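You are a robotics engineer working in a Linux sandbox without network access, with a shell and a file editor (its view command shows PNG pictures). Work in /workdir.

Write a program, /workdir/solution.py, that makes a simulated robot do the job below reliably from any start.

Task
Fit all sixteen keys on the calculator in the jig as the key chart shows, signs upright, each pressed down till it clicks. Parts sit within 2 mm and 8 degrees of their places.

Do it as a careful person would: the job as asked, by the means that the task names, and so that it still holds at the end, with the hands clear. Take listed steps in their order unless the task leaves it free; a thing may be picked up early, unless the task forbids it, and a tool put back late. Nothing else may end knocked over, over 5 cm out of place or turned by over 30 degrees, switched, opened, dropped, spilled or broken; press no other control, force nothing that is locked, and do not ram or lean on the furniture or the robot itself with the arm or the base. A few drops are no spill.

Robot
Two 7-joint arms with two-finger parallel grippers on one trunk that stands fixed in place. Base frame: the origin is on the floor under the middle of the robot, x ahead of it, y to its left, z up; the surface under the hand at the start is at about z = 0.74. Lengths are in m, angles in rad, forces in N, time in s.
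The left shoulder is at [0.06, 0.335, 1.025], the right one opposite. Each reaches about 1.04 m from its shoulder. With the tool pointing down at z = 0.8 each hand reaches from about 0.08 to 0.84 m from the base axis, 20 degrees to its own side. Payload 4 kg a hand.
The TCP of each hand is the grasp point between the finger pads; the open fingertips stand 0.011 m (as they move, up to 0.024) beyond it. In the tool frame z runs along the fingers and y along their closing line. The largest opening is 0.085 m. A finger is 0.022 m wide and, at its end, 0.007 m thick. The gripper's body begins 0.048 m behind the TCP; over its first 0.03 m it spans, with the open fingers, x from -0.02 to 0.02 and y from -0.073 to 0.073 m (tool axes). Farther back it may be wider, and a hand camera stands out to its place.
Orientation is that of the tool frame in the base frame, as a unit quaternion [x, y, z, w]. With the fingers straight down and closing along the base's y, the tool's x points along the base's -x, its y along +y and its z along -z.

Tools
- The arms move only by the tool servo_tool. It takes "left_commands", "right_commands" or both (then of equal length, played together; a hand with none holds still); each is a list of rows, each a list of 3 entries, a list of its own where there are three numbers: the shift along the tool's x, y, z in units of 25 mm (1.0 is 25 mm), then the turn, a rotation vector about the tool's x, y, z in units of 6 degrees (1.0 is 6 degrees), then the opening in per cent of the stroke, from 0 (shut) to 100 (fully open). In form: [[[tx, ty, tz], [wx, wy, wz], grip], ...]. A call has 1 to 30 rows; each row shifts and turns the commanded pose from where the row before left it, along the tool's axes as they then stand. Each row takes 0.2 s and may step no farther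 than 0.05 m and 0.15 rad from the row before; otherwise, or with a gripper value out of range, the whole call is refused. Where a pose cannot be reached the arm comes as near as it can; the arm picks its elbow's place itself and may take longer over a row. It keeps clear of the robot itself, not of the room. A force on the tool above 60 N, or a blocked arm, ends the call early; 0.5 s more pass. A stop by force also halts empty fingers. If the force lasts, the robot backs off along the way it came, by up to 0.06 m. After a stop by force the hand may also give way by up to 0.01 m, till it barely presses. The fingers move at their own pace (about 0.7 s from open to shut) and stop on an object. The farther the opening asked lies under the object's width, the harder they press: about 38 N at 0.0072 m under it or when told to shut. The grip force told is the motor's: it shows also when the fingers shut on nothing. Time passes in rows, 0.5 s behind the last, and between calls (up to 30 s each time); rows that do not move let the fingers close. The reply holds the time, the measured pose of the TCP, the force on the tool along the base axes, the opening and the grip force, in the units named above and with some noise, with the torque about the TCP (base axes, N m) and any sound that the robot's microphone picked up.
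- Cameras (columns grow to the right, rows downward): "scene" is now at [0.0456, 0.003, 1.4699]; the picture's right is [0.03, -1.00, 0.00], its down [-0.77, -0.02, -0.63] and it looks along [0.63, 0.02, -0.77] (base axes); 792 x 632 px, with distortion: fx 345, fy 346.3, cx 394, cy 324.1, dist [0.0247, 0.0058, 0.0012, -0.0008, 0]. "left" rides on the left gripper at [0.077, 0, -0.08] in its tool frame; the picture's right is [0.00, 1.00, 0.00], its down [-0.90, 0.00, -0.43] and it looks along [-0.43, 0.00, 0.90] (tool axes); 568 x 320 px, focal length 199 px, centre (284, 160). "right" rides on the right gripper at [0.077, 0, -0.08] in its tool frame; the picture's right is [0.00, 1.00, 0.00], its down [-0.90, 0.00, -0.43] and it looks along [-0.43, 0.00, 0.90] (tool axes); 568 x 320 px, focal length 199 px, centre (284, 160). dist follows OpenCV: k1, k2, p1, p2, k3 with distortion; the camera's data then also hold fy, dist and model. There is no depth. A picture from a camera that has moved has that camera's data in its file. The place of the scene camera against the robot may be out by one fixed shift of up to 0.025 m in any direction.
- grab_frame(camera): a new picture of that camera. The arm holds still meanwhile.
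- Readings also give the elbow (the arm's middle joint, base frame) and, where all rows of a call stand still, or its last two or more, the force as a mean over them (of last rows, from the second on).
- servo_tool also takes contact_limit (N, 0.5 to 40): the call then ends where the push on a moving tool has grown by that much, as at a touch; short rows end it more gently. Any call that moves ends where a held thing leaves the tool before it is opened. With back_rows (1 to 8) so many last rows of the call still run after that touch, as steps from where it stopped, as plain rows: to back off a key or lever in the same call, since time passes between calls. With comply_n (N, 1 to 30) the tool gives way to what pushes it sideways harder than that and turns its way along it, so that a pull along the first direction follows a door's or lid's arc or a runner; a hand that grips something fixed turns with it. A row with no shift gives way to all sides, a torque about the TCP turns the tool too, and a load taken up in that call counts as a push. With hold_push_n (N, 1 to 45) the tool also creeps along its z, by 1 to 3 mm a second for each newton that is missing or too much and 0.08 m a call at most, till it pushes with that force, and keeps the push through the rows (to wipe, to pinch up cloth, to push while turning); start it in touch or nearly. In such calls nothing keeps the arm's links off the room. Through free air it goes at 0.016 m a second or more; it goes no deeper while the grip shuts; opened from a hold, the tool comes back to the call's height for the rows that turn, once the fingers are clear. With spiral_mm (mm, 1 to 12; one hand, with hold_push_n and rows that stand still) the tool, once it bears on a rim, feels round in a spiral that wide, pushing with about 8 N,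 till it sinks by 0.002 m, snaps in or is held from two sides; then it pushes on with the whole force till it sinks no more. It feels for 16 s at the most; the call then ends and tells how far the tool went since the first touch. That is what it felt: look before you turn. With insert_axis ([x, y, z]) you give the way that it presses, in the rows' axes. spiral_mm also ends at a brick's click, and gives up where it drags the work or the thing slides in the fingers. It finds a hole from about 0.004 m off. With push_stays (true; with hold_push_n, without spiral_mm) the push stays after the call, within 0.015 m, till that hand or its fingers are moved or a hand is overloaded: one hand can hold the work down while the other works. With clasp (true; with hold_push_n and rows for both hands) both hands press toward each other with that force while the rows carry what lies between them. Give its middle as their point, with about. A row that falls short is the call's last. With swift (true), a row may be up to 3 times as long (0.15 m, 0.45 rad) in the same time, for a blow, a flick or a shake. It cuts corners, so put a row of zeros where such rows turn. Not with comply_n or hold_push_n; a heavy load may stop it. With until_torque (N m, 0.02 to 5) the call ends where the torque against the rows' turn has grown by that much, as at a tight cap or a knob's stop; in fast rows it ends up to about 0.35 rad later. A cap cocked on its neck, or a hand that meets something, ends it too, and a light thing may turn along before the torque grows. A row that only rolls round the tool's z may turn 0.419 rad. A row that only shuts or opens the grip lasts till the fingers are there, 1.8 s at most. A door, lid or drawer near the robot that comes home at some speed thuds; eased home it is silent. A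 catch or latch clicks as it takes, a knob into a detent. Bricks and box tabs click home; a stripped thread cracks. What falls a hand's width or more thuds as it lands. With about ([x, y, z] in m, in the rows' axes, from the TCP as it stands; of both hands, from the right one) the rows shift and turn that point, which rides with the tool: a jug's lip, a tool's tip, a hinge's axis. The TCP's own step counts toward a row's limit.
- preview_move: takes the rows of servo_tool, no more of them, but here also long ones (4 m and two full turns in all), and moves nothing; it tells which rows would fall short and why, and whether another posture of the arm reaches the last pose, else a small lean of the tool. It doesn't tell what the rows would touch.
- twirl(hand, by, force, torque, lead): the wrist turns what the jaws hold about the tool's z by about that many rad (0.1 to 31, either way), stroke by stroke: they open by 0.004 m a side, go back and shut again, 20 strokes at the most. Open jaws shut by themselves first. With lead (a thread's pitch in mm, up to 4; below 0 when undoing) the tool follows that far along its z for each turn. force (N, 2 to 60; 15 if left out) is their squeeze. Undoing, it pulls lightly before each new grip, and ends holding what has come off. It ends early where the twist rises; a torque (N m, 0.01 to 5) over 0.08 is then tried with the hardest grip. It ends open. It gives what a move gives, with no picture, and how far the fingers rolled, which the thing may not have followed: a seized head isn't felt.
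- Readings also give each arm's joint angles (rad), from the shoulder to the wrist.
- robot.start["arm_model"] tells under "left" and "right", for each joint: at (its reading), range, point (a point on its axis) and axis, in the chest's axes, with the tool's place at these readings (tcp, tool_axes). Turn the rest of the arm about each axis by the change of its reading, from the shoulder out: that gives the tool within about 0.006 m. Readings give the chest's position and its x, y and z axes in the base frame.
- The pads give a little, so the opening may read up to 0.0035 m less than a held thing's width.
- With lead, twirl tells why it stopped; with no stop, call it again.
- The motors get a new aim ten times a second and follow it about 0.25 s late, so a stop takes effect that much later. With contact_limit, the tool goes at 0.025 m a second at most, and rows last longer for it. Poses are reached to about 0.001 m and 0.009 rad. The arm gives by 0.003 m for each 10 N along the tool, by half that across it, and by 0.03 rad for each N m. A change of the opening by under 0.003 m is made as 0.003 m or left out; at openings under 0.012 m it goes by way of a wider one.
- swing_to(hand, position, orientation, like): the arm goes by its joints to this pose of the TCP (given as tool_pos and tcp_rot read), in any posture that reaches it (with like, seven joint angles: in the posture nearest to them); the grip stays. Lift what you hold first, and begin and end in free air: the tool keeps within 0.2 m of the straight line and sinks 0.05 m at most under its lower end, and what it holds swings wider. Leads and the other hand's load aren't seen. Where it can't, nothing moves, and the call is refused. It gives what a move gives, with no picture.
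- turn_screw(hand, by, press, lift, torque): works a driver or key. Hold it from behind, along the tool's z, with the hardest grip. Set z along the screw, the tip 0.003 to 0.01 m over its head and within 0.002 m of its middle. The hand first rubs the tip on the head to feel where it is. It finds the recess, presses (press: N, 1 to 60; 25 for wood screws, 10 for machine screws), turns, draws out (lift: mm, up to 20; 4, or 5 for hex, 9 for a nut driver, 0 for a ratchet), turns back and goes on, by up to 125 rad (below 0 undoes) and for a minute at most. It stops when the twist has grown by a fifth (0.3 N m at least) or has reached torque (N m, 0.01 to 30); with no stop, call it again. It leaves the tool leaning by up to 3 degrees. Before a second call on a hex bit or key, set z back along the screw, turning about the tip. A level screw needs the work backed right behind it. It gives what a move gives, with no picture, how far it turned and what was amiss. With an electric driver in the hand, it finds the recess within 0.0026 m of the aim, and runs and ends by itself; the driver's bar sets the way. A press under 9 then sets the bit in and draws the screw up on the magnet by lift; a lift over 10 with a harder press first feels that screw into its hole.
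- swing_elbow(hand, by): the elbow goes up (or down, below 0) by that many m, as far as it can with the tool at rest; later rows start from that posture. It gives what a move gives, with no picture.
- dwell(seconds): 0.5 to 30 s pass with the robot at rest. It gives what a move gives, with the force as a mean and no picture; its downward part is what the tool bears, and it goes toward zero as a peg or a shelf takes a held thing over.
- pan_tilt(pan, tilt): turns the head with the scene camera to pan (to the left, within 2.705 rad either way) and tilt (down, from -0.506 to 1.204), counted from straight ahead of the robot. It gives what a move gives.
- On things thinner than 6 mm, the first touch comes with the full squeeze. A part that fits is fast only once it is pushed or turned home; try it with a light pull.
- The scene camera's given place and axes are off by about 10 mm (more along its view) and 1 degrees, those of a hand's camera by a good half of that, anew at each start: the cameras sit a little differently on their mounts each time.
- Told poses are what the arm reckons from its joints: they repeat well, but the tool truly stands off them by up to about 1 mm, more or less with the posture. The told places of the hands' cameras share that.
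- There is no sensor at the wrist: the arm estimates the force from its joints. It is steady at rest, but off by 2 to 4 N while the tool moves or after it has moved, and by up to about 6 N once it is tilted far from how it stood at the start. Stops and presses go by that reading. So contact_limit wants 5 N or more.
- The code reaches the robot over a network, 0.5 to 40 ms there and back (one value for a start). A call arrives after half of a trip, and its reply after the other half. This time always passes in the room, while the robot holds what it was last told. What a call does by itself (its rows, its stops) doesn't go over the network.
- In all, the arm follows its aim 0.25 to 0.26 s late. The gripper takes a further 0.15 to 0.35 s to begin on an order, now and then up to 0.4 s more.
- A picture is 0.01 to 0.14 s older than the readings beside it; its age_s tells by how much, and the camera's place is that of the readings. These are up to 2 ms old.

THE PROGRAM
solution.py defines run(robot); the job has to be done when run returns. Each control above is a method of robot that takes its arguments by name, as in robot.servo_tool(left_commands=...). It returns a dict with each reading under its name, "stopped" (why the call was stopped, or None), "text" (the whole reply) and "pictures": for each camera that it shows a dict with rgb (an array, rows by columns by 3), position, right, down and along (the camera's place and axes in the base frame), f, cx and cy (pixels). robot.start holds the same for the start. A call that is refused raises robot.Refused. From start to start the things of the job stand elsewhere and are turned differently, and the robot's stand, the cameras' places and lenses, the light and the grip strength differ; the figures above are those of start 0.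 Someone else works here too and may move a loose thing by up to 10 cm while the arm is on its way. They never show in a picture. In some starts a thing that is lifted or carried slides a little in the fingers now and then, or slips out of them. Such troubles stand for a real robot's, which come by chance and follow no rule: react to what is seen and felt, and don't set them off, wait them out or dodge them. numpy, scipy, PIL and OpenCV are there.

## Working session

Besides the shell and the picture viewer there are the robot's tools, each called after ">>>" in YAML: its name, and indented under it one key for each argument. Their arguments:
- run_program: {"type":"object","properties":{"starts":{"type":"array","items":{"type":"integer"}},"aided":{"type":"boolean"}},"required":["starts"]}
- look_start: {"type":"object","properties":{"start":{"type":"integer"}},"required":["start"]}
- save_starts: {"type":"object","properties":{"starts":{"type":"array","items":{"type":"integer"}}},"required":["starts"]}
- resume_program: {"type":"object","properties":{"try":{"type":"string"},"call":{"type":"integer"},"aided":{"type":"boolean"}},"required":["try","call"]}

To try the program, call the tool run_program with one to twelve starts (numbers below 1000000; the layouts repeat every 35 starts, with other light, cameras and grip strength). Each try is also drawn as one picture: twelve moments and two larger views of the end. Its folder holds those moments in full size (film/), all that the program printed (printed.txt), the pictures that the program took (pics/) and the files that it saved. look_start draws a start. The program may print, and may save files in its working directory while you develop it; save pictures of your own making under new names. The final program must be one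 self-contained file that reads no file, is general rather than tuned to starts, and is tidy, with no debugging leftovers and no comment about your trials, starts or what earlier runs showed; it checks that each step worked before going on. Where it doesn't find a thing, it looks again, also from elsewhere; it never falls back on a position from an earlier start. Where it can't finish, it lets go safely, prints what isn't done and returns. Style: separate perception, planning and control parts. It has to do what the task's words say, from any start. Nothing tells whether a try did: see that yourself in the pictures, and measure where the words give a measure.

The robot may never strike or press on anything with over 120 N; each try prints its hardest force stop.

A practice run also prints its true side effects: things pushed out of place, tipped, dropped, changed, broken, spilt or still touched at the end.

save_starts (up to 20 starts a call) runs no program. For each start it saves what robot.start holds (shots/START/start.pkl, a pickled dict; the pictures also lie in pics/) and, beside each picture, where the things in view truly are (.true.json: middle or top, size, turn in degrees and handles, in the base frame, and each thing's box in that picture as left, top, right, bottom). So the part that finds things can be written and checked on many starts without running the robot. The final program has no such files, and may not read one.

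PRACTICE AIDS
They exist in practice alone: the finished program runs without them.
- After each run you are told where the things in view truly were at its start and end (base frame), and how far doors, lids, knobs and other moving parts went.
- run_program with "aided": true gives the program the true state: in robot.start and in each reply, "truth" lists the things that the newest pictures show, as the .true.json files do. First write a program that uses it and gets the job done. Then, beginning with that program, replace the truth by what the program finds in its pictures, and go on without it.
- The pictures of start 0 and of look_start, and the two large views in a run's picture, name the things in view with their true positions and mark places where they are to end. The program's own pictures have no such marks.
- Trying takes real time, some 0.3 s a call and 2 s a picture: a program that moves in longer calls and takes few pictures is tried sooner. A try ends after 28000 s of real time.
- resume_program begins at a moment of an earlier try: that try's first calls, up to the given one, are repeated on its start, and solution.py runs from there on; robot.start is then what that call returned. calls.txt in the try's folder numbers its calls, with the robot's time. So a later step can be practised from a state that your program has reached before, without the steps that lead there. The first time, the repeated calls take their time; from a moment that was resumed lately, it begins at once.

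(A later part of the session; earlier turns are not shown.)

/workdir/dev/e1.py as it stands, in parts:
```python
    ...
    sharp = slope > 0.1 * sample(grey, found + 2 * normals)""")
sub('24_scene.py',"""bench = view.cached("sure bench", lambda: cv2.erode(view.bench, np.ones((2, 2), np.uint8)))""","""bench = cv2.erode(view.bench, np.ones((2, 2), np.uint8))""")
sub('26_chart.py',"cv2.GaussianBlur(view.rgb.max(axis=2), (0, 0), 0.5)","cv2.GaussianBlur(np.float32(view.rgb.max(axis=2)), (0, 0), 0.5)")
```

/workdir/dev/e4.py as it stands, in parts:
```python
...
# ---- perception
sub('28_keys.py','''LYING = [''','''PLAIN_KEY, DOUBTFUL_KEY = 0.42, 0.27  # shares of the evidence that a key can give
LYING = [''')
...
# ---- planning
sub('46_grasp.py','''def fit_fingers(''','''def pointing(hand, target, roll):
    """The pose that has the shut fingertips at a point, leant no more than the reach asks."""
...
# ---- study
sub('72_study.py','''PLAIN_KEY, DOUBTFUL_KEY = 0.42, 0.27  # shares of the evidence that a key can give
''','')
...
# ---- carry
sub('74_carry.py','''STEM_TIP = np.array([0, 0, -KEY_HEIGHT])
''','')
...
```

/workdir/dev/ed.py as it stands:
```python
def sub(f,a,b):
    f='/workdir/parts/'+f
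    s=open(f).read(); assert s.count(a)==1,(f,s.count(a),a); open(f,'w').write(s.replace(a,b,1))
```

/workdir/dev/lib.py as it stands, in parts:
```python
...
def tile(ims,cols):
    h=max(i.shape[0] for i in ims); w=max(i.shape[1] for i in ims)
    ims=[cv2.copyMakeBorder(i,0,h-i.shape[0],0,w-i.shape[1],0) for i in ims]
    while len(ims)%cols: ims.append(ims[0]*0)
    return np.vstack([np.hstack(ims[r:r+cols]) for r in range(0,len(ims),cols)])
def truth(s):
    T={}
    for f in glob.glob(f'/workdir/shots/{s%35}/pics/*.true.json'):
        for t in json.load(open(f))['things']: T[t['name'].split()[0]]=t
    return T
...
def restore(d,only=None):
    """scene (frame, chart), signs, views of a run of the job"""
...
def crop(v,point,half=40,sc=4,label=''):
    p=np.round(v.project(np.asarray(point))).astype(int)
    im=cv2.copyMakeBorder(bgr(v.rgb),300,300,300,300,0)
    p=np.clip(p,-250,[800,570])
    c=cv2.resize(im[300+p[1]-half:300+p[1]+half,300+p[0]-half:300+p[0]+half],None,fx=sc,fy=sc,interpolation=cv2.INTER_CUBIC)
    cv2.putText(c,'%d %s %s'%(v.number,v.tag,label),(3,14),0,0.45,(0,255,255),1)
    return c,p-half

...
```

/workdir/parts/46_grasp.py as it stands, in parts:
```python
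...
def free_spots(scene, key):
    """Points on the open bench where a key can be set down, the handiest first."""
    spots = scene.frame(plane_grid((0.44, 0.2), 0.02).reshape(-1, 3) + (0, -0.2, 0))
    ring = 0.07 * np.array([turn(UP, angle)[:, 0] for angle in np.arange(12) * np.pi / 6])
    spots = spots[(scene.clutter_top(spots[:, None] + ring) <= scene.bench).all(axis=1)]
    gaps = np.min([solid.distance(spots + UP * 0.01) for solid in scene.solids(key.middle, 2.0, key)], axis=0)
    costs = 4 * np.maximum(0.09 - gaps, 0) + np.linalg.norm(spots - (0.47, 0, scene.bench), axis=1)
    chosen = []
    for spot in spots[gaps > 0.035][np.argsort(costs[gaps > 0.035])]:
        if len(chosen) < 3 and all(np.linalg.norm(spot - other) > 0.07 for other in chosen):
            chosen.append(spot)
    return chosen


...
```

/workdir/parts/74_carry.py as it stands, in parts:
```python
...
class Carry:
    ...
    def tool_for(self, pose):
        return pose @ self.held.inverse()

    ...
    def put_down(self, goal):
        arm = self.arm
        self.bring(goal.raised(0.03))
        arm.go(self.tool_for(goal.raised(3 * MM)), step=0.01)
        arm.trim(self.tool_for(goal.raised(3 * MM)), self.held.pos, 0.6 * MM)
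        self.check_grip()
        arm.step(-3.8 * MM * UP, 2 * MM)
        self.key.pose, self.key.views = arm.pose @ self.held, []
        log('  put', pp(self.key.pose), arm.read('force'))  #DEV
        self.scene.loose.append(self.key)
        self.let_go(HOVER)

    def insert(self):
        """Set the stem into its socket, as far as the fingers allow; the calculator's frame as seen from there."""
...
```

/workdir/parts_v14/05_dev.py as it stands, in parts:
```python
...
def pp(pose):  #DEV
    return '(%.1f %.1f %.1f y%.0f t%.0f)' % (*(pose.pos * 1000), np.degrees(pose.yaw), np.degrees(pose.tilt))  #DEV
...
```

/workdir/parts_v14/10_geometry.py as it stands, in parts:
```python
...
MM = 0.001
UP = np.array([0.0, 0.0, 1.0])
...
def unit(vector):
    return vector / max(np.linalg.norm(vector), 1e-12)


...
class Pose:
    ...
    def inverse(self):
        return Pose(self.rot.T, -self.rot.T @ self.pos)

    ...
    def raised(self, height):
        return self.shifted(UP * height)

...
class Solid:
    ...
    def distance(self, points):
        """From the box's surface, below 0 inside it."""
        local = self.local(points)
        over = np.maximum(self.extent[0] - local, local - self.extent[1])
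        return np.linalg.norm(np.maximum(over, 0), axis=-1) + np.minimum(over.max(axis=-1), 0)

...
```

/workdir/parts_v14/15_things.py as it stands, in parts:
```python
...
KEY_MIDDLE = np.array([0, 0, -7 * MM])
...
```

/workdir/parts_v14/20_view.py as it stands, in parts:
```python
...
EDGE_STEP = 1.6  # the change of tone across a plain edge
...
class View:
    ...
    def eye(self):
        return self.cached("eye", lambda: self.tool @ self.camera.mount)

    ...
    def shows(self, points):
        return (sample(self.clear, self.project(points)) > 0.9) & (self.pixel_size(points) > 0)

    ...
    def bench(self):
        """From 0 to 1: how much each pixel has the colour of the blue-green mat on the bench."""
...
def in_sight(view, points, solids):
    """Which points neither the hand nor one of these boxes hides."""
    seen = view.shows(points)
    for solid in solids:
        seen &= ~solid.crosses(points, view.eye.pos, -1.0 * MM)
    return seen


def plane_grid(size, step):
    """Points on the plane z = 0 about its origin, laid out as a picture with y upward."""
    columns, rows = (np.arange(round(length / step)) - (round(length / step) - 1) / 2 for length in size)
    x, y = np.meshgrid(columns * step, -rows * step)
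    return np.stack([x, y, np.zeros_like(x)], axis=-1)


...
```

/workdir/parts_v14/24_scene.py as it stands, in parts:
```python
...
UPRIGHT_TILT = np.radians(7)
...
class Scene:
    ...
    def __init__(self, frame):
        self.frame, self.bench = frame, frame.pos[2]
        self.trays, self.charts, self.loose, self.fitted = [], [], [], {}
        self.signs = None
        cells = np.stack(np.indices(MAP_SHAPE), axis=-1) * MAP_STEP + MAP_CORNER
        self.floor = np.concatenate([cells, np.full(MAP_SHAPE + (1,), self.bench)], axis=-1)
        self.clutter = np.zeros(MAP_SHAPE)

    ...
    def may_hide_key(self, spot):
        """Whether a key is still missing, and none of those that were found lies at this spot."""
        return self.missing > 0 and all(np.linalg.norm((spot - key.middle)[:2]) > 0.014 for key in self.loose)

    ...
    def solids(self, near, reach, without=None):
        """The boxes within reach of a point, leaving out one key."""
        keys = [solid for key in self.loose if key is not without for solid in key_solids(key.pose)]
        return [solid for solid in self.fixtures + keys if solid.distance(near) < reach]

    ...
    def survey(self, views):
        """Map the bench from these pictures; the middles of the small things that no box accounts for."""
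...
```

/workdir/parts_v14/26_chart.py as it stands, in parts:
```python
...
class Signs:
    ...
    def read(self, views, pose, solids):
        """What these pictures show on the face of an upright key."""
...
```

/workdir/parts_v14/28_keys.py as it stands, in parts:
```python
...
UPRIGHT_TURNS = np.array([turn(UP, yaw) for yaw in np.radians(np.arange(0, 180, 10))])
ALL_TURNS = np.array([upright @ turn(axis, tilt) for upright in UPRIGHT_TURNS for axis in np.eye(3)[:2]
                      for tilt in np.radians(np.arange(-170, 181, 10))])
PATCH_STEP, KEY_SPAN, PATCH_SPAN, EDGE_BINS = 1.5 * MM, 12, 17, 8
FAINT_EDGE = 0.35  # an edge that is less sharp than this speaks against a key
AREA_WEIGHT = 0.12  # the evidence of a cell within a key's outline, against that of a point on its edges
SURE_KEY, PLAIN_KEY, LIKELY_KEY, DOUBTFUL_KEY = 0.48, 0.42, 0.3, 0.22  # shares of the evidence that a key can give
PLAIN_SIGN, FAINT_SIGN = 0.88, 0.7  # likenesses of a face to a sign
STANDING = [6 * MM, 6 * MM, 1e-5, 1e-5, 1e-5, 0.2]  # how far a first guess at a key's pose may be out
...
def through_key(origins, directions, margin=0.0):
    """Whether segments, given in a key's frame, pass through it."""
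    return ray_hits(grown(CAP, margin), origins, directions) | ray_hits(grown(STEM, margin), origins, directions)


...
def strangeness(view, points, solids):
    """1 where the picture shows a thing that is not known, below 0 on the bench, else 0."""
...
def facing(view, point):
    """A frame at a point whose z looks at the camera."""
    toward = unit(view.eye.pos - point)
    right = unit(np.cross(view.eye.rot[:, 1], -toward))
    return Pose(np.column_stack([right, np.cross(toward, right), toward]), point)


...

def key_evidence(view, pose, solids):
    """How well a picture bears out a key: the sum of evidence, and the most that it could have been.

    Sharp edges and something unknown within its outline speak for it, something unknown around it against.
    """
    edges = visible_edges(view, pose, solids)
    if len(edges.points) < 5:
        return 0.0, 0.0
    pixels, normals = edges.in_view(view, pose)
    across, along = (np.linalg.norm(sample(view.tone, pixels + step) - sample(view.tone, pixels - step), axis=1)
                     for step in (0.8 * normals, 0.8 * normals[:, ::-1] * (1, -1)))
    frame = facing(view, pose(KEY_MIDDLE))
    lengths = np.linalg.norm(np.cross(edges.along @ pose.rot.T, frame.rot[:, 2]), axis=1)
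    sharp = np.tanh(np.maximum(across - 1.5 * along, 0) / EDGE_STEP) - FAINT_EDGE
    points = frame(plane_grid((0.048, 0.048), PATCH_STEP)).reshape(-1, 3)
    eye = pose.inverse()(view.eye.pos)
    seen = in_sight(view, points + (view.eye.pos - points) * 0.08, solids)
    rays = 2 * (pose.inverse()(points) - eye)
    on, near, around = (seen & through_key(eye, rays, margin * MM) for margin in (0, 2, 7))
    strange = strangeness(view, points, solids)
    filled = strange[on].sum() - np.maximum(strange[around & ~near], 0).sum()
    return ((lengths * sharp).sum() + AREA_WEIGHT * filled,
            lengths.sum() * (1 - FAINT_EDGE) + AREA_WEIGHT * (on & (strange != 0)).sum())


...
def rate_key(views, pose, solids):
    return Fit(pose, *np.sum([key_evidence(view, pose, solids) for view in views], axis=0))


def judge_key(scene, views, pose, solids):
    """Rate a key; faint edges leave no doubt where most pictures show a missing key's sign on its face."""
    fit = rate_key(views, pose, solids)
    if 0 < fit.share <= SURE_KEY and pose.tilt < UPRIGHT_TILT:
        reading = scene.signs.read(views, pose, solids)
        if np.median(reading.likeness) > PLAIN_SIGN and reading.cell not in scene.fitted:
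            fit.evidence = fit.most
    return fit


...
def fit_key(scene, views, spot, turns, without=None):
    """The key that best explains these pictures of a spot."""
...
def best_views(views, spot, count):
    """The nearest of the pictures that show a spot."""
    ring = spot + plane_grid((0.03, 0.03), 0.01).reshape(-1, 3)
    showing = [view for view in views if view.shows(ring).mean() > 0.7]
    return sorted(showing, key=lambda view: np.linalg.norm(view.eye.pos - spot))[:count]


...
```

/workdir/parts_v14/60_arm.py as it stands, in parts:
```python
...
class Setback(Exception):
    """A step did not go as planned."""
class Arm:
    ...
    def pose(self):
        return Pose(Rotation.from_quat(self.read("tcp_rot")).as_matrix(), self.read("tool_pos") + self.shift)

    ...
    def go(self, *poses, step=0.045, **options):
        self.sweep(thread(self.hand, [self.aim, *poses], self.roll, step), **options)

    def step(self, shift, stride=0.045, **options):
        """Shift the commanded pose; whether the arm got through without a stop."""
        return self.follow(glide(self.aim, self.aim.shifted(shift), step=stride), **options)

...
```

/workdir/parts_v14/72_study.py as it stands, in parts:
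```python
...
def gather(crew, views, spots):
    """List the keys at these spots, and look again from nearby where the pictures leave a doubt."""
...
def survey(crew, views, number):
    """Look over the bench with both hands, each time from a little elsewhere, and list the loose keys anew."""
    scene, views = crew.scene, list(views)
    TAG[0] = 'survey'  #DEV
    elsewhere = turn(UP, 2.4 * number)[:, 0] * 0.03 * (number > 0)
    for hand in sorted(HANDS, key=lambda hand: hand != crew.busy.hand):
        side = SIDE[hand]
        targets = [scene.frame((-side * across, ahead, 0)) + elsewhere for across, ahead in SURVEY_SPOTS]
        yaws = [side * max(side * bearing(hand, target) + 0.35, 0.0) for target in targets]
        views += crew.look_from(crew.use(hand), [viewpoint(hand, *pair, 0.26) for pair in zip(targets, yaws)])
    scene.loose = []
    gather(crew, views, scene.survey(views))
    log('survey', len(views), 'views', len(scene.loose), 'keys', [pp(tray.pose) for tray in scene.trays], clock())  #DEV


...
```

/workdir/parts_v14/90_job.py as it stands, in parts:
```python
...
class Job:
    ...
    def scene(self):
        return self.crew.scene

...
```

```bash
cd /workdir && awk '$1>917 && $1<1094' runs/022_start117/log.txt | grep -v trim | cut -c1-170 | head -90
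```

```text
 929.2 park right [0.0, 0.394, -0.379, 1.95, 0.195, 0.831, 2.578]
 943.6   spot 18 [635.   332.5  751.36] (633.2 328.5 759.4 y172 t0) ev 60.9 sh 0.18 5
 943.6   spot 18 [417.5   22.5  751.36] (418.9 21.6 759.4 y150 t0) ev 214.31 sh 0.8 4
 943.6   spot 18 [420.   -80.   751.36] (418.9 -79.3 759.4 y150 t0) ev 115.5 sh 0.59 3
 943.6   spot 18 [595.   202.5  751.36] (595.9 200.7 759.4 y98 t0) ev 115.53 sh 0.39 5
 943.6   spot 18 [687.5  150.   751.36] (687.0 150.3 759.4 y136 t0) ev 95.48 sh 0.3 5
 943.6   spot 18 [507.5  -27.5  751.36] (502.3 -28.6 759.4 y17 t0) ev -3.94 sh -0.01 5
 943.6   spot 18 [632.5  -47.5  751.36] (632.3 -44.8 759.4 y3 t0) ev 83.49 sh 0.29 5
 943.6   spot 18 [857.5  217.5  751.36] (868.4 200.5 763.8 y86 t0) ev -15.4 sh -0.21 2
 943.6   spot 18 [855.   190.   751.36] (868.7 194.7 763.0 y91 t0) ev -26.01 sh -0.24 3
 943.6   spot 18 [852.5  160.   751.36] (863.2 146.6 764.0 y90 t0) ev -33.73 sh -0.26 3
 943.6   spot 18 [860.   240.   751.36] (871.1 243.0 765.4 y85 t0) ev -13.74 sh -0.17 2
 943.6   spot 18 [830.   -92.5  751.36] (843.1 -81.9 767.6 y73 t0) ev -7.8 sh -0.06 3
 943.6   spot 18 [850.   140.   751.36] (862.0 132.4 764.7 y84 t0) ev -33.48 sh -0.23 4
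 943.6   spot 18 [ 827.5  -117.5   751.36] (842.6 -103.2 767.4 y82 t0) ev -5.57 sh -0.06 2
 943.6   spot 18 [832.5  -72.5  751.36] (843.8 -83.6 767.1 y72 t0) ev -4.36 sh -0.03 5
 943.6   spot 18 [847.5   92.5  751.36] (857.3 88.5 766.3 y82 t0) ev -1.25 sh -0.01 3
 943.6   spot 18 [835.   -52.5  751.36] (849.1 -48.5 764.6 y83 t0) ev 6.13 sh 0.04 5
 943.6   spot 18 [850.   112.5  751.36] (858.7 103.5 765.5 y93 t0) ev -23.71 sh -0.17 3
 943.6   spot 18 [840.     2.5  751.36] (852.3 12.1 767.5 y95 t0) ev -3.71 sh -0.02 5
 943.6   spot 18 [845.    57.5  751.36] (857.5 50.9 766.1 y95 t0) ev -8.21 sh -0.07 3
 943.6   spot 18 [835.   -30.   751.36] (850.0 -38.7 765.5 y75 t0) ev -7.48 sh -0.05 5
 943.6   spot 18 [840.    25.   751.36] (855.8 16.5 765.6 y85 t0) ev -2.31 sh -0.01 4
 943.6   spot 18 [ 802.5  -335.    751.36] (815.3 -350.3 759.4 y96 t0) ev -23.98 sh -0.22 2
 943.6   spot 18 [ 662.5  -525.    751.36] (675.0 -513.5 759.4 y11 t0) ev -74.26 sh -0.35 3
 943.6   spot 18 [ 862.5  -157.5   751.36] (871.3 -144.8 822.7 y10 t0) ev -19.24 sh -0.48 2
 943.6   spot 18 [ 767.5  -142.5   751.36] (756.9 -127.1 774.4 y90 t0) ev -180.34 sh -0.63 5
 943.6   spot 1296 [595.   202.5  751.36] (596.2 198.6 754.4 y99 t52) ev 228.77 sh 0.79 5
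 943.6   spot 1296 [687.5  150.   751.36] (686.0 152.1 754.4 y128 t49) ev 219.82 sh 0.71 5
 943.6   spot 1296 [632.5  -47.5  751.36] (632.7 -42.1 743.4 y-174 t155) ev 205.62 sh 0.57 5
 943.6   spot 1296 [635.   332.5  751.36] (634.3 339.6 747.7 y177 t87) ev 231.04 sh 0.61 5
 943.6   spot 1296 [835.   -52.5  751.36] (842.3 -49.6 749.8 y85 t137) ev 50.24 sh 0.3 5
 943.6   spot 1296 [847.5   92.5  751.36] (851.7 81.2 751.5 y77 t138) ev 56.13 sh 0.33 3
 943.6   spot 1296 [840.    25.   751.36] (857.9 14.0 751.0 y89 t133) ev 50.95 sh 0.24 4
 943.6   spot 1296 [840.     2.5  751.36] (854.2 -0.2 752.0 y83 t134) ev 64.9 sh 0.26 5
 943.6   spot 1296 [507.5  -27.5  751.36] (513.1 -24.9 750.4 y-0 t89) ev 155.02 sh 0.45 5
 943.6 survey 12 views 7 keys ['(671.7 -124.7 739.4 y-90 t0)', '(661.3 257.0 739.4 y81 t0)'] real 1429 cpu 187 mem 385
 943.6 KEY (418.9 -79.3 759.4 y150 t0)
 968.6   study 172 (418.9 -79.3 759.4 y150 t0) ev 157.49 sh 0.61 newest 0.67
 968.6   read plus rev False lead 42.7 turn 4.82 like 0.99
 968.6   plan left seats 22.0 0.0 4.5 lean -0.0 -0.0 tip [ 0.    0.   -5.42] (615.2 9.9 775.4 y-90 t0) [0.414, 0.998, -0.853, 1.44, 0.808, 1.077, 1.744]
 972.5   pregrasp 173 [ 0.41 -0.34  0.  ] 1.94 share 0.65 61.09
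 972.5   read plus rev False lead 58.75 turn 0.27 like 0.98
 976.5   gripped 22.1 22.8 [ 0.31 -0.04 -0.46]
 977.9 stopped left stopped in row 5 (left hand): the held thing left the tool; the commanded pose is now the measured one [1.1, -1.6, -2.0] 0.0
 980.1 SETBACK the left arm was stopped: stopped in row 5 (left hand): the held thing left the tool; the commanded pose is now the measured one
 991.2 park left [-0.597, 0.714, -1.087, 1.796, 0.716, 1.087, 2.107]
 997.2 untangled [-0.389, 0.117, -0.009, 1.96, 0.005, 1.066, 2.32]
1009.0   spot 18 [417.5   22.5  751.36] (418.8 21.6 759.4 y150 t0) ev 168.67 sh 0.85 3
1009.0   spot 18 [635.   332.5  751.36] (631.6 328.8 759.4 y160 t0) ev 51.26 sh 0.15 5
1009.0   spot 18 [595.   202.5  751.36] (595.3 200.8 759.4 y91 t0) ev 99.01 sh 0.33 5
1009.0   spot 18 [420.   -80.   751.36] (418.7 -79.0 759.4 y149 t0) ev 126.78 sh 0.66 3
1009.0   spot 18 [687.5  150.   751.36] (687.2 150.4 759.4 y132 t0) ev 82.61 sh 0.27 5
1009.0   spot 18 [507.5  -27.5  751.36] (502.5 -29.2 759.4 y21 t0) ev -3.37 sh -0.01 5
1009.0   spot 18 [632.5  -47.5  751.36] (630.7 -45.4 759.4 y4 t0) ev 98.38 sh 0.32 5
1009.0   spot 18 [857.5  220.   751.36] (869.8 205.8 763.4 y86 t0) ev -27.53 sh -0.28 3
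1009.0   spot 18 [857.5  197.5  751.36] (867.1 208.2 766.9 y91 t0) ev -25.5 sh -0.22 4
1009.0   spot 18 [855.   167.5  751.36] (865.8 170.9 764.3 y85 t0) ev -41.33 sh -0.24 4
1009.0   spot 18 [852.5  137.5  751.36] (866.5 120.3 779.2 y31 t0) ev -89.78 sh -0.49 5
1009.0   spot 18 [862.5  240.   751.36] (871.9 231.6 778.9 y10 t0) ev -31.35 sh -0.47 3
1009.0   spot 18 [850.   110.   751.36] (865.1 95.4 778.8 y160 t0) ev -28.17 sh -0.26 5
1009.0   spot 18 [970.   270.   751.36] (953.0 282.8 759.4 y28 t0) ev -52.72 sh -0.82 2
1009.0   spot 18 [847.5   72.5  751.36] (858.6 63.7 765.9 y97 t0) ev -5.48 sh -0.04 5
1009.0   spot 18 [835.   -62.5  751.36] (848.6 -53.0 765.5 y82 t0) ev -4.75 sh -0.02 5
1009.0   spot 18 [840.    -7.5  751.36] (851.3 0.9 767.3 y84 t0) ev 3.72 sh 0.02 5
1009.0   spot 18 [832.5  -92.5  751.36] (844.5 -90.2 766.9 y96 t0) ev -14.26 sh -0.08 4
1009.0   spot 18 [842.5   17.5  751.36] (853.5 11.4 767.4 y88 t0) ev -1.89 sh -0.01 5
1009.0   spot 18 [845.    45.   751.36] (857.4 53.2 765.7 y93 t0) ev -8.31 sh -0.05 5
1009.0   spot 18 [ 830.   -120.    751.36] (842.3 -105.3 767.5 y78 t0) ev -8.33 sh -0.05 4
1009.0   spot 18 [837.5  -42.5  751.36] (847.9 -35.3 768.5 y80 t0) ev -1.94 sh -0.01 5
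1009.0   spot 18 [947.5  272.5  751.36] (932.5 277.0 848.5 y130 t0) ev -20.53 sh -0.51 2
1009.0   spot 18 [ 970.   -167.5   751.36] (955.0 -152.5 970.4 y0 t0) ev 0.0 sh 0.0 2
1009.0   spot 18 [ 942.5  -165.    751.36] (927.5 -150.0 924.9 y0 t0) ev 0.0 sh 0.0 2
1009.0   spot 18 [ 865.   -157.5   751.36] (870.4 -141.5 827.3 y23 t0) ev -33.28 sh -0.57 3
1009.0   spot 18 [ 982.5  -327.5   751.36] (973.9 -345.6 759.4 y-4 t0) ev -35.2 sh -0.39 2
1009.0   spot 18 [925.   272.5  751.36] (916.6 269.4 837.5 y40 t0) ev -4.97 sh -0.1 2
1009.0   spot 1296 [595.   202.5  751.36] (596.2 198.5 754.7 y101 t53) ev 210.82 sh 0.76 5
1009.0   spot 1296 [632.5  -47.5  751.36] (632.8 -41.9 743.3 y6 t154) ev 180.4 sh 0.5 5
1009.0   spot 1296 [687.5  150.   751.36] (686.1 152.2 754.6 y127 t50) ev 213.17 sh 0.69 5
1009.0   spot 1296 [635.   332.5  751.36] (634.4 339.5 747.5 y177 t88) ev 242.16 sh 0.63 5
1009.0   spot 1296 [840.    -7.5  751.36] (845.1 3.6 751.9 y77 t132) ev 62.29 sh 0.27 5
1009.0   spot 1296 [ 970.   -167.5   751.36] (955.0 -151.3 961.1 y0 t170) ev 0.0 sh 0.0 2
1009.0   spot 1296 [ 942.5  -165.    751.36] (927.5 -148.8 914.7 y0 t170) ev 0.0 sh 0.0 2
1009.0   spot 1296 [842.5   17.5  751.36] (857.4 6.8 750.7 y77 t128) ev 51.13 sh 0.2 5
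1009.0   spot 1296 [837.5  -42.5  751.36] (851.5 -36.8 751.8 y85 t134) ev 47.23 sh 0.17 5
1009.0   spot 1296 [507.5  -27.5  751.36] (513.0 -24.9 750.2 y-76 t90) ev 137.84 sh 0.4 5
1009.0   spot 1296 [835.   -62.5  751.36] (853.5 -47.6 750.2 y86 t130) ev 41.93 sh 0.18 5
1009.0   spot 1296 [925.   272.5  751.36] (906.2 267.1 836.6 y99 t63) ev 13.48 sh 0.22 2
1009.0   spot 1296 [847.5   72.5  751.36] (851.0 60.6 751.3 y85 t131) ev 65.25 sh 0.33 5
1009.0   spot 1296 [845.    45.   751.36] (850.3 58.5 751.6 y93 t132) ev 64.09 sh 0.32 5
```

```bash
cd /workdir && awk '$1>1213 && $1<1284' runs/022_start117/log.txt | cut -c1-190 | grep -v spot; echo; awk '$1>1570 && $1<1595' runs/022_start117/log.txt | cut -c1-190 | grep -v spot; ls runs/022_start117/film
```

```text
1213.4 comb 5 views 6 keys 1 missing real 1852 cpu 348 mem 385
1213.4 KEY (596.2 198.5 754.7 y101 t53)
1244.8   study 213 (596.5 198.4 754.3 y100 t52) ev 163.74 sh 0.73 newest 0.64
1250.1   study 214 (596.6 198.3 754.1 y100 t52) ev 205.55 sh 0.71 newest 0.68
1255.6   study 215 (596.4 198.3 754.6 y99 t53) ev 258.99 sh 0.74 newest 0.86
1261.4   study 216 (596.4 198.4 754.4 y100 t52) ev 309.83 sh 0.75 newest 0.84
1261.4 FORCED [-0.35  0.93  0.14] [24.  0. -0.]
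1261.4   plan left relay 24.83 22.09 4.5 lean 20.62 20.62 tip [ 0.94  0.53 -6.18] (498.2 -19.6 754.8 y61 t52) [-0.028, 0.885, -0.469, 1.435, 0.456, 0.929, 1.993]
1269.1   pregrasp 217 [0.08 0.08 0.36] 0.2 share 0.92 52.04
1270.2    trim [-0.28  0.55  0.71]
1271.7    trim [-0.23 -0.17  0.3 ]
1273.2   gripped 17.7 22.8 [ 0.68 -0.06  0.43]
1274.8   held 218 [-0.14  0.02 -0.04] [-0.13  0.02 -0.03] 0.04 share -0.01
1278.4 miss [ -4.95  -4.47 -10.19] [ 0.78 -0.55 -0.42] [0.904, 0.929, 0.002, 1.358, 0.503, 1.011, 0.506]
1280.1 miss [ 4.63  4.2  11.23] [-0.68  0.63  0.19] [0.881, 0.918, -0.021, 1.358, 0.482, 1.019, 0.539]
1281.3 stopped left stopped in row 3 (left hand): the force on the tool changed by as much as was asked; the commanded pose now lies on the row's line, as far along as the tool got [2.5, -2.
1283.3 SETBACK the left arm fell short

1573.6   study 261 (477.1 -9.1 747.5 y97 t90) ev 388.07 sh 0.76 newest 0.78
1573.6 FORCED [0.38 0.14 0.91] [ 12. -12.   0.]
1573.6   plan left relay 25.54 24.12 4.5 lean 14.64 14.64 tip [ 3.79  1.46 -9.89] (498.2 -19.6 748.0 y105 t90) [0.339, 0.913, -0.614, 1.463, 0.593, 0.955, 1.89]
1579.4   pregrasp 262 [ 0.28  0.31 -0.34] 0.6 share 0.69 69.86
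1580.4    trim [ 0.85 -0.64  0.26]
1582.0    trim [-0.05 -0.34  0.16]
1583.5   gripped 24.1 22.9 [0.21 0.37 0.06]
1585.0   held 263 [-0.82 -0.1  -0.11] [-0.84 -0.1  -0.14] 0.27 share 0.45
1587.7 miss [ -1.38  -3.5  -11.97] [ 0.71 -0.02 -0.34] [0.768, 0.92, -0.113, 1.349, 0.473, 0.986, 0.555]
1590.6 SETBACK the left arm fell short
1594.0 miss [-0.86  1.48 15.11] [-0.01  0.69 -0.03] [0.192, 1.154, -0.585, 0.532, 0.525, 1.543, 2.628]
1594.0 SETBACK the left arm fell short
00_0s.png
01_48s.png
02_99s.png
03_155s.png
04_252s.png
05_406s.png
06_630s.png
07_829s.png
08_1039s.png
09_1213s.png
10_1510s.png
11_1824s.png
```

```bash
cd /workdir && awk '$1>1009 && $1<1094' runs/022_start117/log.txt | cut -c1-170; grep -E "spot 1296 \[ ?(49|50|51)[0-9]\.[0-9]* +-[234][0-9]" runs/022_start117/log.txt | cut -c1-150; python3 - <<'E'
exec(open('/workdir/dev/lib.py').read())
d='runs/022_start117'
VV=pickle.load(open(d+'/views.pkl','rb'))
idx=[n for n,v in enumerate(VV) if 915<v['t']<1095]
s,signs,V=restore(d,idx)
P=np.array([0.508,-0.027,0.75])
W=[v for v in V if v.shows(P[None])[0] and np.linalg.norm(v.eye.pos-P)<0.29]
print([(v.number,round(v.rec['t']),round(float(np.linalg.norm(v.eye.pos-P)),2)) for v in W])
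cv2.imwrite('v/c117.png',tile([crop(v,P,30,5)[0] for v in W[:15]],5))
E
```

```text
1047.2   spot 18 [506.48 -27.32 750.21] (503.5 -27.9 759.4 y18 t0) ev -0.41 sh -0.0 3
1047.2   spot 1296 [506.48 -27.32 750.21] (513.4 -24.7 750.4 y-6 t89) ev 55.55 sh 0.27 3
1047.2 park right [0.831, 0.833, 0.417, 1.494, -0.398, 0.901, -0.08]
1064.7   spot 18 [856.22  60.11 755.93] (868.1 48.4 786.1 y94 t0) ev -0.36 sh -0.0 3
1064.7   spot 1296 [856.22  60.11 755.93] (854.3 48.5 778.8 y85 t92) ev 3.55 sh 0.02 3
1078.1   spot 18 [855.47  58.07 756.29] (868.1 47.5 787.4 y96 t0) ev -3.79 sh -0.03 3
1078.1   spot 1296 [855.47  58.07 756.29] (860.4 67.1 780.2 y84 t96) ev 4.0 sh 0.03 3
1092.2   spot 18 [850.26   3.01 756.64] (864.1 -11.2 790.3 y88 t0) ev -28.78 sh -0.25 3
1092.2   spot 1296 [850.26   3.01 756.64] (852.4 7.1 775.5 y88 t103) ev -16.87 sh -0.11 3
1092.2 survey 12 views 6 keys ['(671.5 -124.5 739.4 y-90 t0)', '(661.2 257.1 739.4 y81 t0)'] real 1628 cpu 235 mem 385
1092.2 park left [0.415, 1.183, 0.009, 0.641, -0.003, 0.881, 1.538]
 341.7   spot 1296 [507.5  -27.5  751.36] (513.3 -25.0 750.4 y-16 t88) ev 148.78 sh 0.43 5
 507.9   spot 1296 [507.5  -27.5  751.36] (513.7 -25.0 750.5 y-1 t87) ev 144.08 sh 0.41 5
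 546.6   spot 1296 [507.03 -27.16 750.16] (513.5 -25.2 750.3 y-15 t90) ev 62.42 sh 0.3 3
 717.6   spot 1296 [507.5  -27.5  751.36] (513.1 -25.3 750.1 y-68 t90) ev 132.7 sh 0.4 5
 756.3   spot 1296 [506.38 -27.29 750.07] (513.2 -24.9 750.1 y-28 t90) ev 66.01 sh 0.32 3
 943.6   spot 1296 [507.5  -27.5  751.36] (513.1 -24.9 750.4 y-0 t89) ev 155.02 sh 0.45 5
1009.0   spot 1296 [507.5  -27.5  751.36] (513.0 -24.9 750.2 y-76 t90) ev 137.84 sh 0.4 5
1047.2   spot 1296 [506.48 -27.32 750.21] (513.4 -24.7 750.4 y-6 t89) ev 55.55 sh 0.27 3
1310.5   spot 1296 [510.   -30.   751.36] (515.6 -28.3 749.9 y-50 t89) ev 138.6 sh 0.41 5
1348.6   spot 1296 [508.9  -30.2  749.77] (515.3 -27.9 750.0 y-86 t90) ev 57.23 sh 0.28 3
1619.4   spot 1296 [502.5  -32.5  751.36] (507.0 -32.7 753.8 y18 t54) ev 76.68 sh 0.3 4
1666.0   spot 1296 [501.51 -34.37 749.69] (507.0 -32.9 753.9 y16 t53) ev 64.39 sh 0.34 3
[(163, 925, 0.23), (164, 927, 0.29), (169, 940, 0.28), (172, 969, 0.22), (177, 988, 0.27), (183, 1006, 0.23), (184, 1007, 0.26), (186, 1041, 0.16), (187, 1044, 0.16), (188, 1047, 0.16)]
```

View /workdir/v/c117.png

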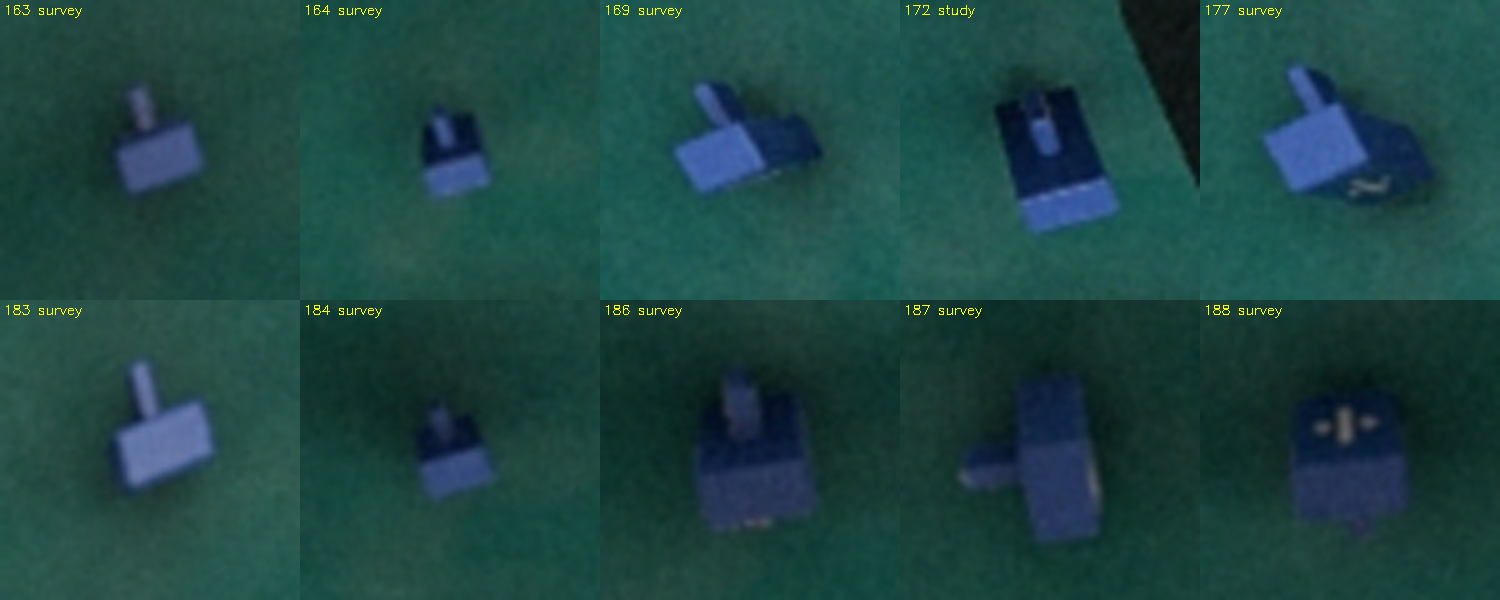

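```bash
cd /workdir && python3 - <<'E'
import sys; sys.path.insert(0,'dev')
from ed import sub
sub('28_keys.py','''def key_evidence(view, pose, solids):
    """How well a picture bears out a key: the sum of evidence, and the most that it could have been.

    Sharp edges and something unknown within its outline speak for it, something unknown around it against.
    """
''','''def outline_evidence(view, pose, solids):
    """The cells within a key's outline that show something unknown, less those around it; and all within it."""
    points = facing(view, pose(KEY_MIDDLE))(plane_grid((0.048, 0.048), PATCH_STEP)).reshape(-1, 3)
    eye = pose.inverse()(view.eye.pos)
    seen = in_sight(view, points + (view.eye.pos - points) * 0.08, solids)
    rays = 2 * (pose.inverse()(points) - eye)
    on, near, around = (seen & through_key(eye, rays, margin * MM) for margin in (0, 2, 7))
    strange = strangeness(view, points, solids)
    return np.array([strange[on].sum() - np.maximum(strange[around & ~near], 0).sum(), (on & (strange != 0)).sum()])


def key_evidence(view, pose, solids):
    """How well a picture bears out a key by sharp edges and by its outline, and the most that it could have done."""
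''')
sub('28_keys.py','''    frame = facing(view, pose(KEY_MIDDLE))
    lengths = np.linalg.norm(np.cross(edges.along @ pose.rot.T, frame.rot[:, 2]), axis=1)
    sharp = np.tanh(np.maximum(across - 1.5 * along, 0) / EDGE_STEP) - FAINT_EDGE
    points = frame(plane_grid((0.048, 0.048), PATCH_STEP)).reshape(-1, 3)
    eye = pose.inverse()(view.eye.pos)
    seen = in_sight(view, points + (view.eye.pos - points) * 0.08, solids)
    rays = 2 * (pose.inverse()(points) - eye)
    on, near, around = (seen & through_key(eye, rays, margin * MM) for margin in (0, 2, 7))
    strange = strangeness(view, points, solids)
    filled = strange[on].sum() - np.maximum(strange[around & ~near], 0).sum()
    return ((lengths * sharp).sum() + AREA_WEIGHT * filled,
            lengths.sum() * (1 - FAINT_EDGE) + AREA_WEIGHT * (on & (strange != 0)).sum())
''','''    lengths = np.linalg.norm(np.cross(edges.along @ pose.rot.T, unit(view.eye.pos - pose(KEY_MIDDLE))), axis=1)
    sharp = np.tanh(np.maximum(across - 1.5 * along, 0) / EDGE_STEP) - FAINT_EDGE
    return (lengths @ sharp, lengths.sum() * (1 - FAINT_EDGE)) + AREA_WEIGHT * outline_evidence(view, pose, solids)
''')
E
cat > dev/sil.py <<'E'
exec(open('/workdir/dev/lib.py').read())
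def log(*a): pass
for d in sys.argv[1:]:
    VV=pickle.load(open(d+'/views.pkl','rb')); L=[l.split() for l in open(d+'/log.txt')]
    t,nv=[(float(w[0]),int(w[2])) for w in L if len(w)>4 and w[1]=='survey'][0]
    idx=[k for k,v in enumerate(VV) if v['t']<=t+0.05 and v['tag'] in ('cal','survey')][:nv]
    s,signs,V=restore(d,idx); T=truth(int(d.split('start')[1]))
    C=np.array([t['centre'] for t in T.values()]); names=list(T)
    true=[];false=[];wrong=[]
    for spot in s.survey(V)[:34]:
        near=best_views(V,spot,5)
        if len(near)<2: continue
        dist=np.linalg.norm((C-spot)[:,:2],axis=1); k=dist.argmin(); tilt=T[names[k]].get('tilt',0)
        f=fit_key(s,near,spot,UPRIGHT_TURNS if dist[k]<0.015 and not tilt else ALL_TURNS); so=s.solids(spot,0.08)
        e=np.sum([outline_evidence(v,f.pose,so) for v in near],axis=0); sh=rate_key(near,f.pose,so).share
        row=(round(e[0]/max(e[1],1),2),int(e[1]),round(sh,2))
        (true if np.linalg.norm(C-f.pose((0,0,-0.01)),axis=1).min()<0.005 else false).append(row+((names[k],tilt) if dist[k]<0.03 else ()))
    print(d[5:],'TRUE low',sorted(true)[:3],'median %.2f'%np.median([r[0] for r in true]),'| FALSE high',sorted(false)[::-1][:3],flush=True)
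E
(timeout 570 python3 dev/sil.py runs/022_start117 runs/022_start123 runs/022_start112 runs/020_start71035 runs/020_start59 runs/016_start49 runs/015_start67 > v/s1.txt 2>&1 &
timeout 570 python3 dev/sil.py runs/022_start89 runs/022_start61 runs/019_start1005 runs/019_start11 runs/019_start27 runs/015_start45 runs/015_start88 > v/s2.txt 2>&1; wait); sed 's/np.float64//g' v/s1.txt v/s2.txt
```

```text
022_start117 TRUE low [((0.73), 814, (0.62), 'seven', 51), ((0.8), 1008, (0.58), 'one', 150), ((0.88), 976, (0.64), 'equals', 90)] median 0.94 | FALSE high [((0.0), 0, (0.21)), ((0.0), 0, (0.12)), ((-0.04), 6, (0.13))]
022_start123 TRUE low [((0.8), 1016, (0.74), 'four', 0), ((0.85), 967, (0.71), 'three', 90), ((0.87), 943, (0.54), 'times', 0)] median 0.94 | FALSE high [((0.0), 0, (0.0)), ((-0.12), 8, (0.15)), ((-0.16), 337, (-0.15))]
022_start112 TRUE low [((0.73), 922, (0.57), 'minus', 0), ((0.75), 921, (0.73), 'one', 0), ((0.81), 929, (0.56), 'two', 143)] median 0.91 | FALSE high [((0.32), 822, (0.25), 'four', 0), ((0.0), 0, (0.09)), ((0.0), 0, (0.05))]
020_start71035 TRUE low [((0.75), 958, (0.48), 'nine', 90), ((0.86), 1003, (0.59), 'clear', 0), ((0.91), 962, (0.75), 'zero', 0)] median 0.94 | FALSE high [((0.0), 0, (0.3)), ((0.0), 0, (0.0)), ((0.0), 0, (-0.52))]
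020_start59 TRUE low [((0.54), 994, (0.72), 'zero', 0), ((0.55), 1006, (0.74), 'five', 0), ((0.7), 974, (0.77), 'six', 0)] median 0.88 | FALSE high [((-0.0), 1, (0.16)), ((0.0), 0, (0.07)), ((-0.11), 7, (0.13))]
016_start49 TRUE low [((0.63), 752, (0.41), 'divide', 51), ((0.66), 994, (0.75), 'eight', 0), ((0.91), 1039, (0.78), 'two', 0)] median 0.95 | FALSE high [((0.86), 803, (0.61), 'five', 0), ((0.0), 0, (-0.53)), ((0.0), 0, (-0.53))]
015_start67 TRUE low [((0.73), 939, (0.76), 'one', 0), ((0.89), 694, (0.66), 'seven', 0), ((0.9), 781, (0.64), 'seven', 0)] median 0.96 | FALSE high [((0.0), 0, (0.22)), ((0.0), 0, (0.21)), ((0.0), 0, (0.21))]
022_start89 TRUE low [((0.76), 927, (0.48), 'plus', 90), ((0.76), 1008, (0.74), 'two', 0), ((0.83), 1031, (0.75), 'zero', 0)] median 0.92 | FALSE high [((0.02), 544, (-0.19)), ((0.0), 0, (0.07)), ((0.0), 0, (0.01))]
022_start61 TRUE low [((0.76), 1023, (0.61), 'minus', 0), ((0.79), 940, (0.74), 'two', 0), ((0.82), 1009, (0.48), 'times', 0)] median 0.91 | FALSE high [((0.0), 0, (0.1)), ((0.0), 0, (-0.52)), ((0.0), 0, (-0.52))]
019_start1005 TRUE low [((0.85), 998, (0.79), 'six', 0), ((0.86), 892, (0.73), 'two', 0), ((0.89), 920, (0.68), 'zero', 0)] median 0.94 | FALSE high [((0.24), 400, (0.03)), ((0.0), 0, (0.28)), ((0.0), 0, (-0.52))]
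019_start11 TRUE low [((0.52), 955, (0.6), 'minus', 0), ((0.67), 1003, (0.73), 'one', 0), ((0.74), 1011, (0.7), 'seven', 0)] median 0.92 | FALSE high [((-0.0), 1, (0.1)), ((-0.07), 6, (0.11)), ((-0.08), 11, (0.18))]
019_start27 TRUE low [((0.71), 828, (0.64), 'four', 90), ((0.81), 801, (0.82), 'six', 0), ((0.81), 912, (0.5), 'minus', 0)] median 0.94 | FALSE high [((0.38), 999, (0.16), 'zero', 0), ((0.0), 0, (0.0)), ((0.0), 0, (0.0))]
015_start45 TRUE low [((0.71), 888, (0.57), 'four', 90), ((0.84), 773, (0.72), 'six', 0), ((0.86), 972, (0.71), 'nine', 0)] median 0.94 | FALSE high [((0.26), 401, (0.03)), ((0.0), 0, (0.11)), ((-0.02), 5, (0.11))]
015_start88 TRUE low [((0.8), 942, (0.73), 'four', 0), ((0.85), 951, (0.67), 'three', 90), ((0.91), 1001, (0.6), 'divide', 0)] median 0.95 | FALSE high [((0.0), 0, (0.0)), ((0.0), 0, (-0.52)), ((-0.09), 12, (0.09))]
```

```bash
cd /workdir && python3 - <<'E'
import sys; sys.path.insert(0,'dev')
from ed import sub
sub('28_keys.py','''def judge_key(scene, views, pose, solids):
    """Rate a key; faint edges leave no doubt where most pictures show a missing key's sign on its face."""
    fit = rate_key(views, pose, solids)
    if 0 < fit.share <= SURE_KEY and pose.tilt < UPRIGHT_TILT:
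        reading = scene.signs.read(views, pose, solids)
        if np.median(reading.likeness) > PLAIN_SIGN and reading.cell not in scene.fitted:
            fit.evidence = fit.most
    return fit
''','''def stands_out(views, pose, solids):
    """Whether the pictures show a key's outline against the bench."""
    filled, cells = np.sum([outline_evidence(view, pose, solids) for view in views], axis=0)
    return filled > PLAIN_OUTLINE * max(cells, 0.8 * OUTLINE_CELLS * len(views))


def shows_missing_sign(scene, views, pose, solids):
    """Whether most of the pictures show, on an upright face, the sign of a key that is not fitted yet."""
    if pose.tilt > UPRIGHT_TILT:
        return False
    reading = scene.signs.read(views, pose, solids)
    return np.median(reading.likeness) > PLAIN_SIGN and reading.cell not in scene.fitted


def judge_key(scene, views, pose, solids):
    """Rate a key; a plain outline or a plain sign leaves no doubt where its edges are faint."""
    fit = rate_key(views, pose, solids)
    if 0 < fit.share <= SURE_KEY:
        if stands_out(views, pose, solids) or shows_missing_sign(scene, views, pose, solids):
            fit.evidence = fit.most
    return fit
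''')
sub('28_keys.py','''PLAIN_SIGN, FAINT_SIGN''','''PLAIN_OUTLINE, OUTLINE_CELLS = 0.72, 170  # a plain outline's share of its evidence, and an outline's usual size
PLAIN_SIGN, FAINT_SIGN''')
sub('24_scene.py','''        self.signs = None
''','''        self.signs = None
        self.unexplained = []  # points at which something small may lie
''')
sub('72_study.py','''    gather(crew, views, scene.survey(views))
''','''    spots = scene.survey(views)
    gather(crew, views, spots)
    scene.unexplained = [spot for spot in spots if scene.may_hide_key(spot)]
''')
sub('46_grasp.py','''    gaps = np.min([solid.distance(spots + UP * 0.01) for solid in scene.solids(key.middle, 2.0, key)], axis=0)
''','''    gaps = np.min([solid.distance(spots + UP * 0.01) for solid in scene.solids(key.middle, 2.0, key)]
                  + [np.linalg.norm(spots - point, axis=1) - 0.02 for point in scene.unexplained], axis=0)
''')
sub('74_carry.py','''        arm.go(self.tool_for(goal.raised(3 * MM)), step=0.01)
''','''        if not arm.step(-0.027 * UP, 7 * MM, contact_limit=10):
            self.scene.unexplained.append(goal.pos)
            raise Setback(f"a key could not be lowered at {goal.pos.round(2)}")
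''')
E
for r in 123 49 61 89; do echo == $r; grep -E "FORCED|gripped|  put|SETBACK|miss|stopped" runs/022_start$r/log.txt | grep -A3 FORCED | grep -vE "^--" | awk '/FORCED/{printf "\n%s %s%s%s%s lean%s%s%s%s",$1,$3,$4,$5,$6,$7,$8,$9,$10; n=0; next} n<2{ $1=""; printf " |%s",substr($0,1,60); n++}' | cut -c1-200; echo; done
```

```text
== 123

282.4 [-0.92-0.33-0.2] lean[12.-24.0.] | gripped 22.0 41.4 [-0.08 -0.47 -0.48] | put (348.2 -30.2 759.3 y-150 t0) [-1.1, 2.0, -0.7]
694.3 [-0.36-0.93-0.09][24. lean12.-0.] | gripped 17.2 41.7 [ 0.03 -0.37 -0.26] | put (428.4 90.2 759.6 y135 t0) [-0.7, -0.4, 2.6]
870.2 [-0.940.290.18][ lean0.12.-0.] | gripped 22.4 41.6 [ 0.56 -0.2 0.89] | put (448.7 49.9 759.5 y45 t0) [-1.2, -0.1, 2.8]
1044.6 [-0.380.92-0.] lean[0.-0.0.] | gripped 17.2 42.1 [ 0.62 -0.31 0.66] | put (448.1 50.6 759.4 y-165 t0) [-1.3, 0.3, 4.4]
1144.0 [-0.26-0.160.95][ lean0.12.-0.] | gripped 23.2 41.7 [-0.38 0.33 -0.22] | put (428.4 10.7 747.9 y60 t89) [-1.5, 2.1, -0.1]
1262.4 [0.94-0.030.34] lean[24.12.-0.] | gripped 24.0 41.5 [-0.6 0.39 0.26] | put (427.6 10.1 748.1 y120 t90) [-1.7, -0.6, 2.2]

== 49

140.5 [-0.240.96-0.12][-12. lean36.0.] | gripped 17.2 32.5 [ 0.02 0.2 -0.18] | put (317.3 80.1 759.2 y150 t0) [0.3, -0.4, 0.9]
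326.3 [-0.090.96-0.28][-12. lean12.0.] | gripped 18.4 32.7 [ 0.2 -0.23 0.3 ] | put (377.8 60.2 759.9 y-165 t0) [-0.6, 0.9, 2.7]
503.0 [-0.20.960.21][-12. lean12.0.] | gripped 17.2 32.9 [-0.35 -0.37 0.57] | put (378.2 0.1 759.8 y45 t0) [-0.7, 0.2, 2.5]
679.6 [-0.970.240.05][-0. lean12.0.] | gripped 22.4 32.4 [ 0.26 -0.08 -0.09] | put (378.2 -0.1 759.8 y-45 t0) [-0.1, 1.0, 2.1]
861.3 [0.34-0.91-0.23] lean[12.-12.0.] | gripped 17.2 32.8 [-0.06 1.09 -0.01] | put (377.8 0.5 754.2 y-74 t53) [0.1, -0.7, 2.3]

== 61

130.7 [0.360.93-0. lean][0.-0. | gripped 17.5 41.0 [-0.21 -0.58 0.25] | put (338.8 50.6 760.1 y150 t0) [-0.9, 1.3, 1.5]
261.0 [0.320.950.] lean[12.-0.0.] | gripped 16.7 41.2 [ 0.21 -0.42 0.25] | put (399.0 9.9 760.1 y150 t0) [0.3, 0.0, 1.1]
408.6 [-0.250.94-0.25][ lean12.-12.0.] | gripped 17.9 41.0 [-0.09 0.55 0.78] | put (399.0 10.6 760.9 y-90 t0) [2.2, 2.0, 0.0]
621.5 [0.920.38-0.08] lean[-12.-12.0.] | gripped 27.4 40.4 [0.54 0.04 0.49] | put (398.7 10.9 760.3 y-105 t0) [-0.4, 0.7, 1.4]
767.0 [0.210.97-0.13] lean[-24.12.0.] | gripped 17.1 40.6 [-0.12 -0.49 0.67] | put (398.0 10.2 750.9 y-149 t90) [1.5, 0.9, -0.7]

== 89

135.2 [0.410.91-0. lean][24.-24. | gripped 17.1 24.0 [ 0.26 -0.08 -0.22] | put (428.7 50.0 760.3 y90 t0) [-0.7, -0.1, 6.0]
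283.2 [-0.920.38-0.1] lean[-0.-12.0.] | gripped 26.2 23.8 [-0.02 -0.22 -0.49] | put (427.9 -9.8 758.6 y150 t0) [-0.2, -0.4, 1.7]
416.4 [-0.310.95-0.] lean[0.24.-0.] | gripped 17.1 23.5 [ 0.12 -0.17 0.51] | put (428.5 -10.0 759.4 y135 t0) [0.2, 2.5, 2.4]
556.3 [0.940.320.05][ lean0.-12.0.] | gripped 22.0 23.7 [ 0.63 0.09 -0.57] | put (428.7 -9.9 759.3 y-45 t0) [-0.8, 1.1, 2.3]
695.9 [-0.97-0.120.23][ lean0.12.-0.] | gripped 22.8 23.8 [-0.44 0.83 -0.52] | put (427.8 -10.7 739.1 y-180 t178) [-1.4, 0.0, 5.8]
862.7 [0.960.130.25][ lean12.-12.0.] | gripped 23.6 23.9 [-0.45 0.18 0.84] | put (427.6 -10.0 748.4 y-120 t88) [0.8, 0.2, 5.0]
```

```bash
cd /workdir && cat > dev/t24.py <<'E'
exec(open('/workdir/dev/lib.py').read())
def log(*a): pass
d='runs/022_start117'
s,signs,V=restore(d,list(range(160,189)))
P=np.array([0.5075,-0.0275,0.751])
for name,W in (('survey',best_views([v for v in V if 174<=v.number<=185],P,5)),('close',[v for v in V if v.number>=186])):
    for turns in (UPRIGHT_TURNS,ALL_TURNS):
        f=fit_key(s,W,P,turns); so=s.solids(P,0.08)
        print(name,len(turns),pp(f.pose),'share %.2f'%f.share,'plain %.2f'%rate_key(W,f.pose,so).share,[outline_evidence(v,f.pose,so).round() for v in W])
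E
python3 dev/t24.py
```

```text
survey 18 (502.5 -29.2 759.4 y21 t0) share -0.01 plain -0.01 [array([  5., 188.]), array([ 87., 190.]), array([  3., 210.]), array([ 27., 208.]), array([ 59., 205.])]
survey 1296 (513.0 -24.9 750.2 y-76 t90) share 1.00 plain 0.40 [array([107., 127.]), array([148., 160.]), array([154., 179.]), array([162., 178.]), array([151., 200.])]
close 18 (503.6 -27.9 759.4 y18 t0) share -0.00 plain -0.00 [array([112., 192.]), array([ 37., 204.]), array([ 54., 190.])]
close 1296 (513.4 -24.7 750.4 y-6 t89) share 1.00 plain 0.27 [array([162., 174.]), array([152., 164.]), array([154., 170.])]
```

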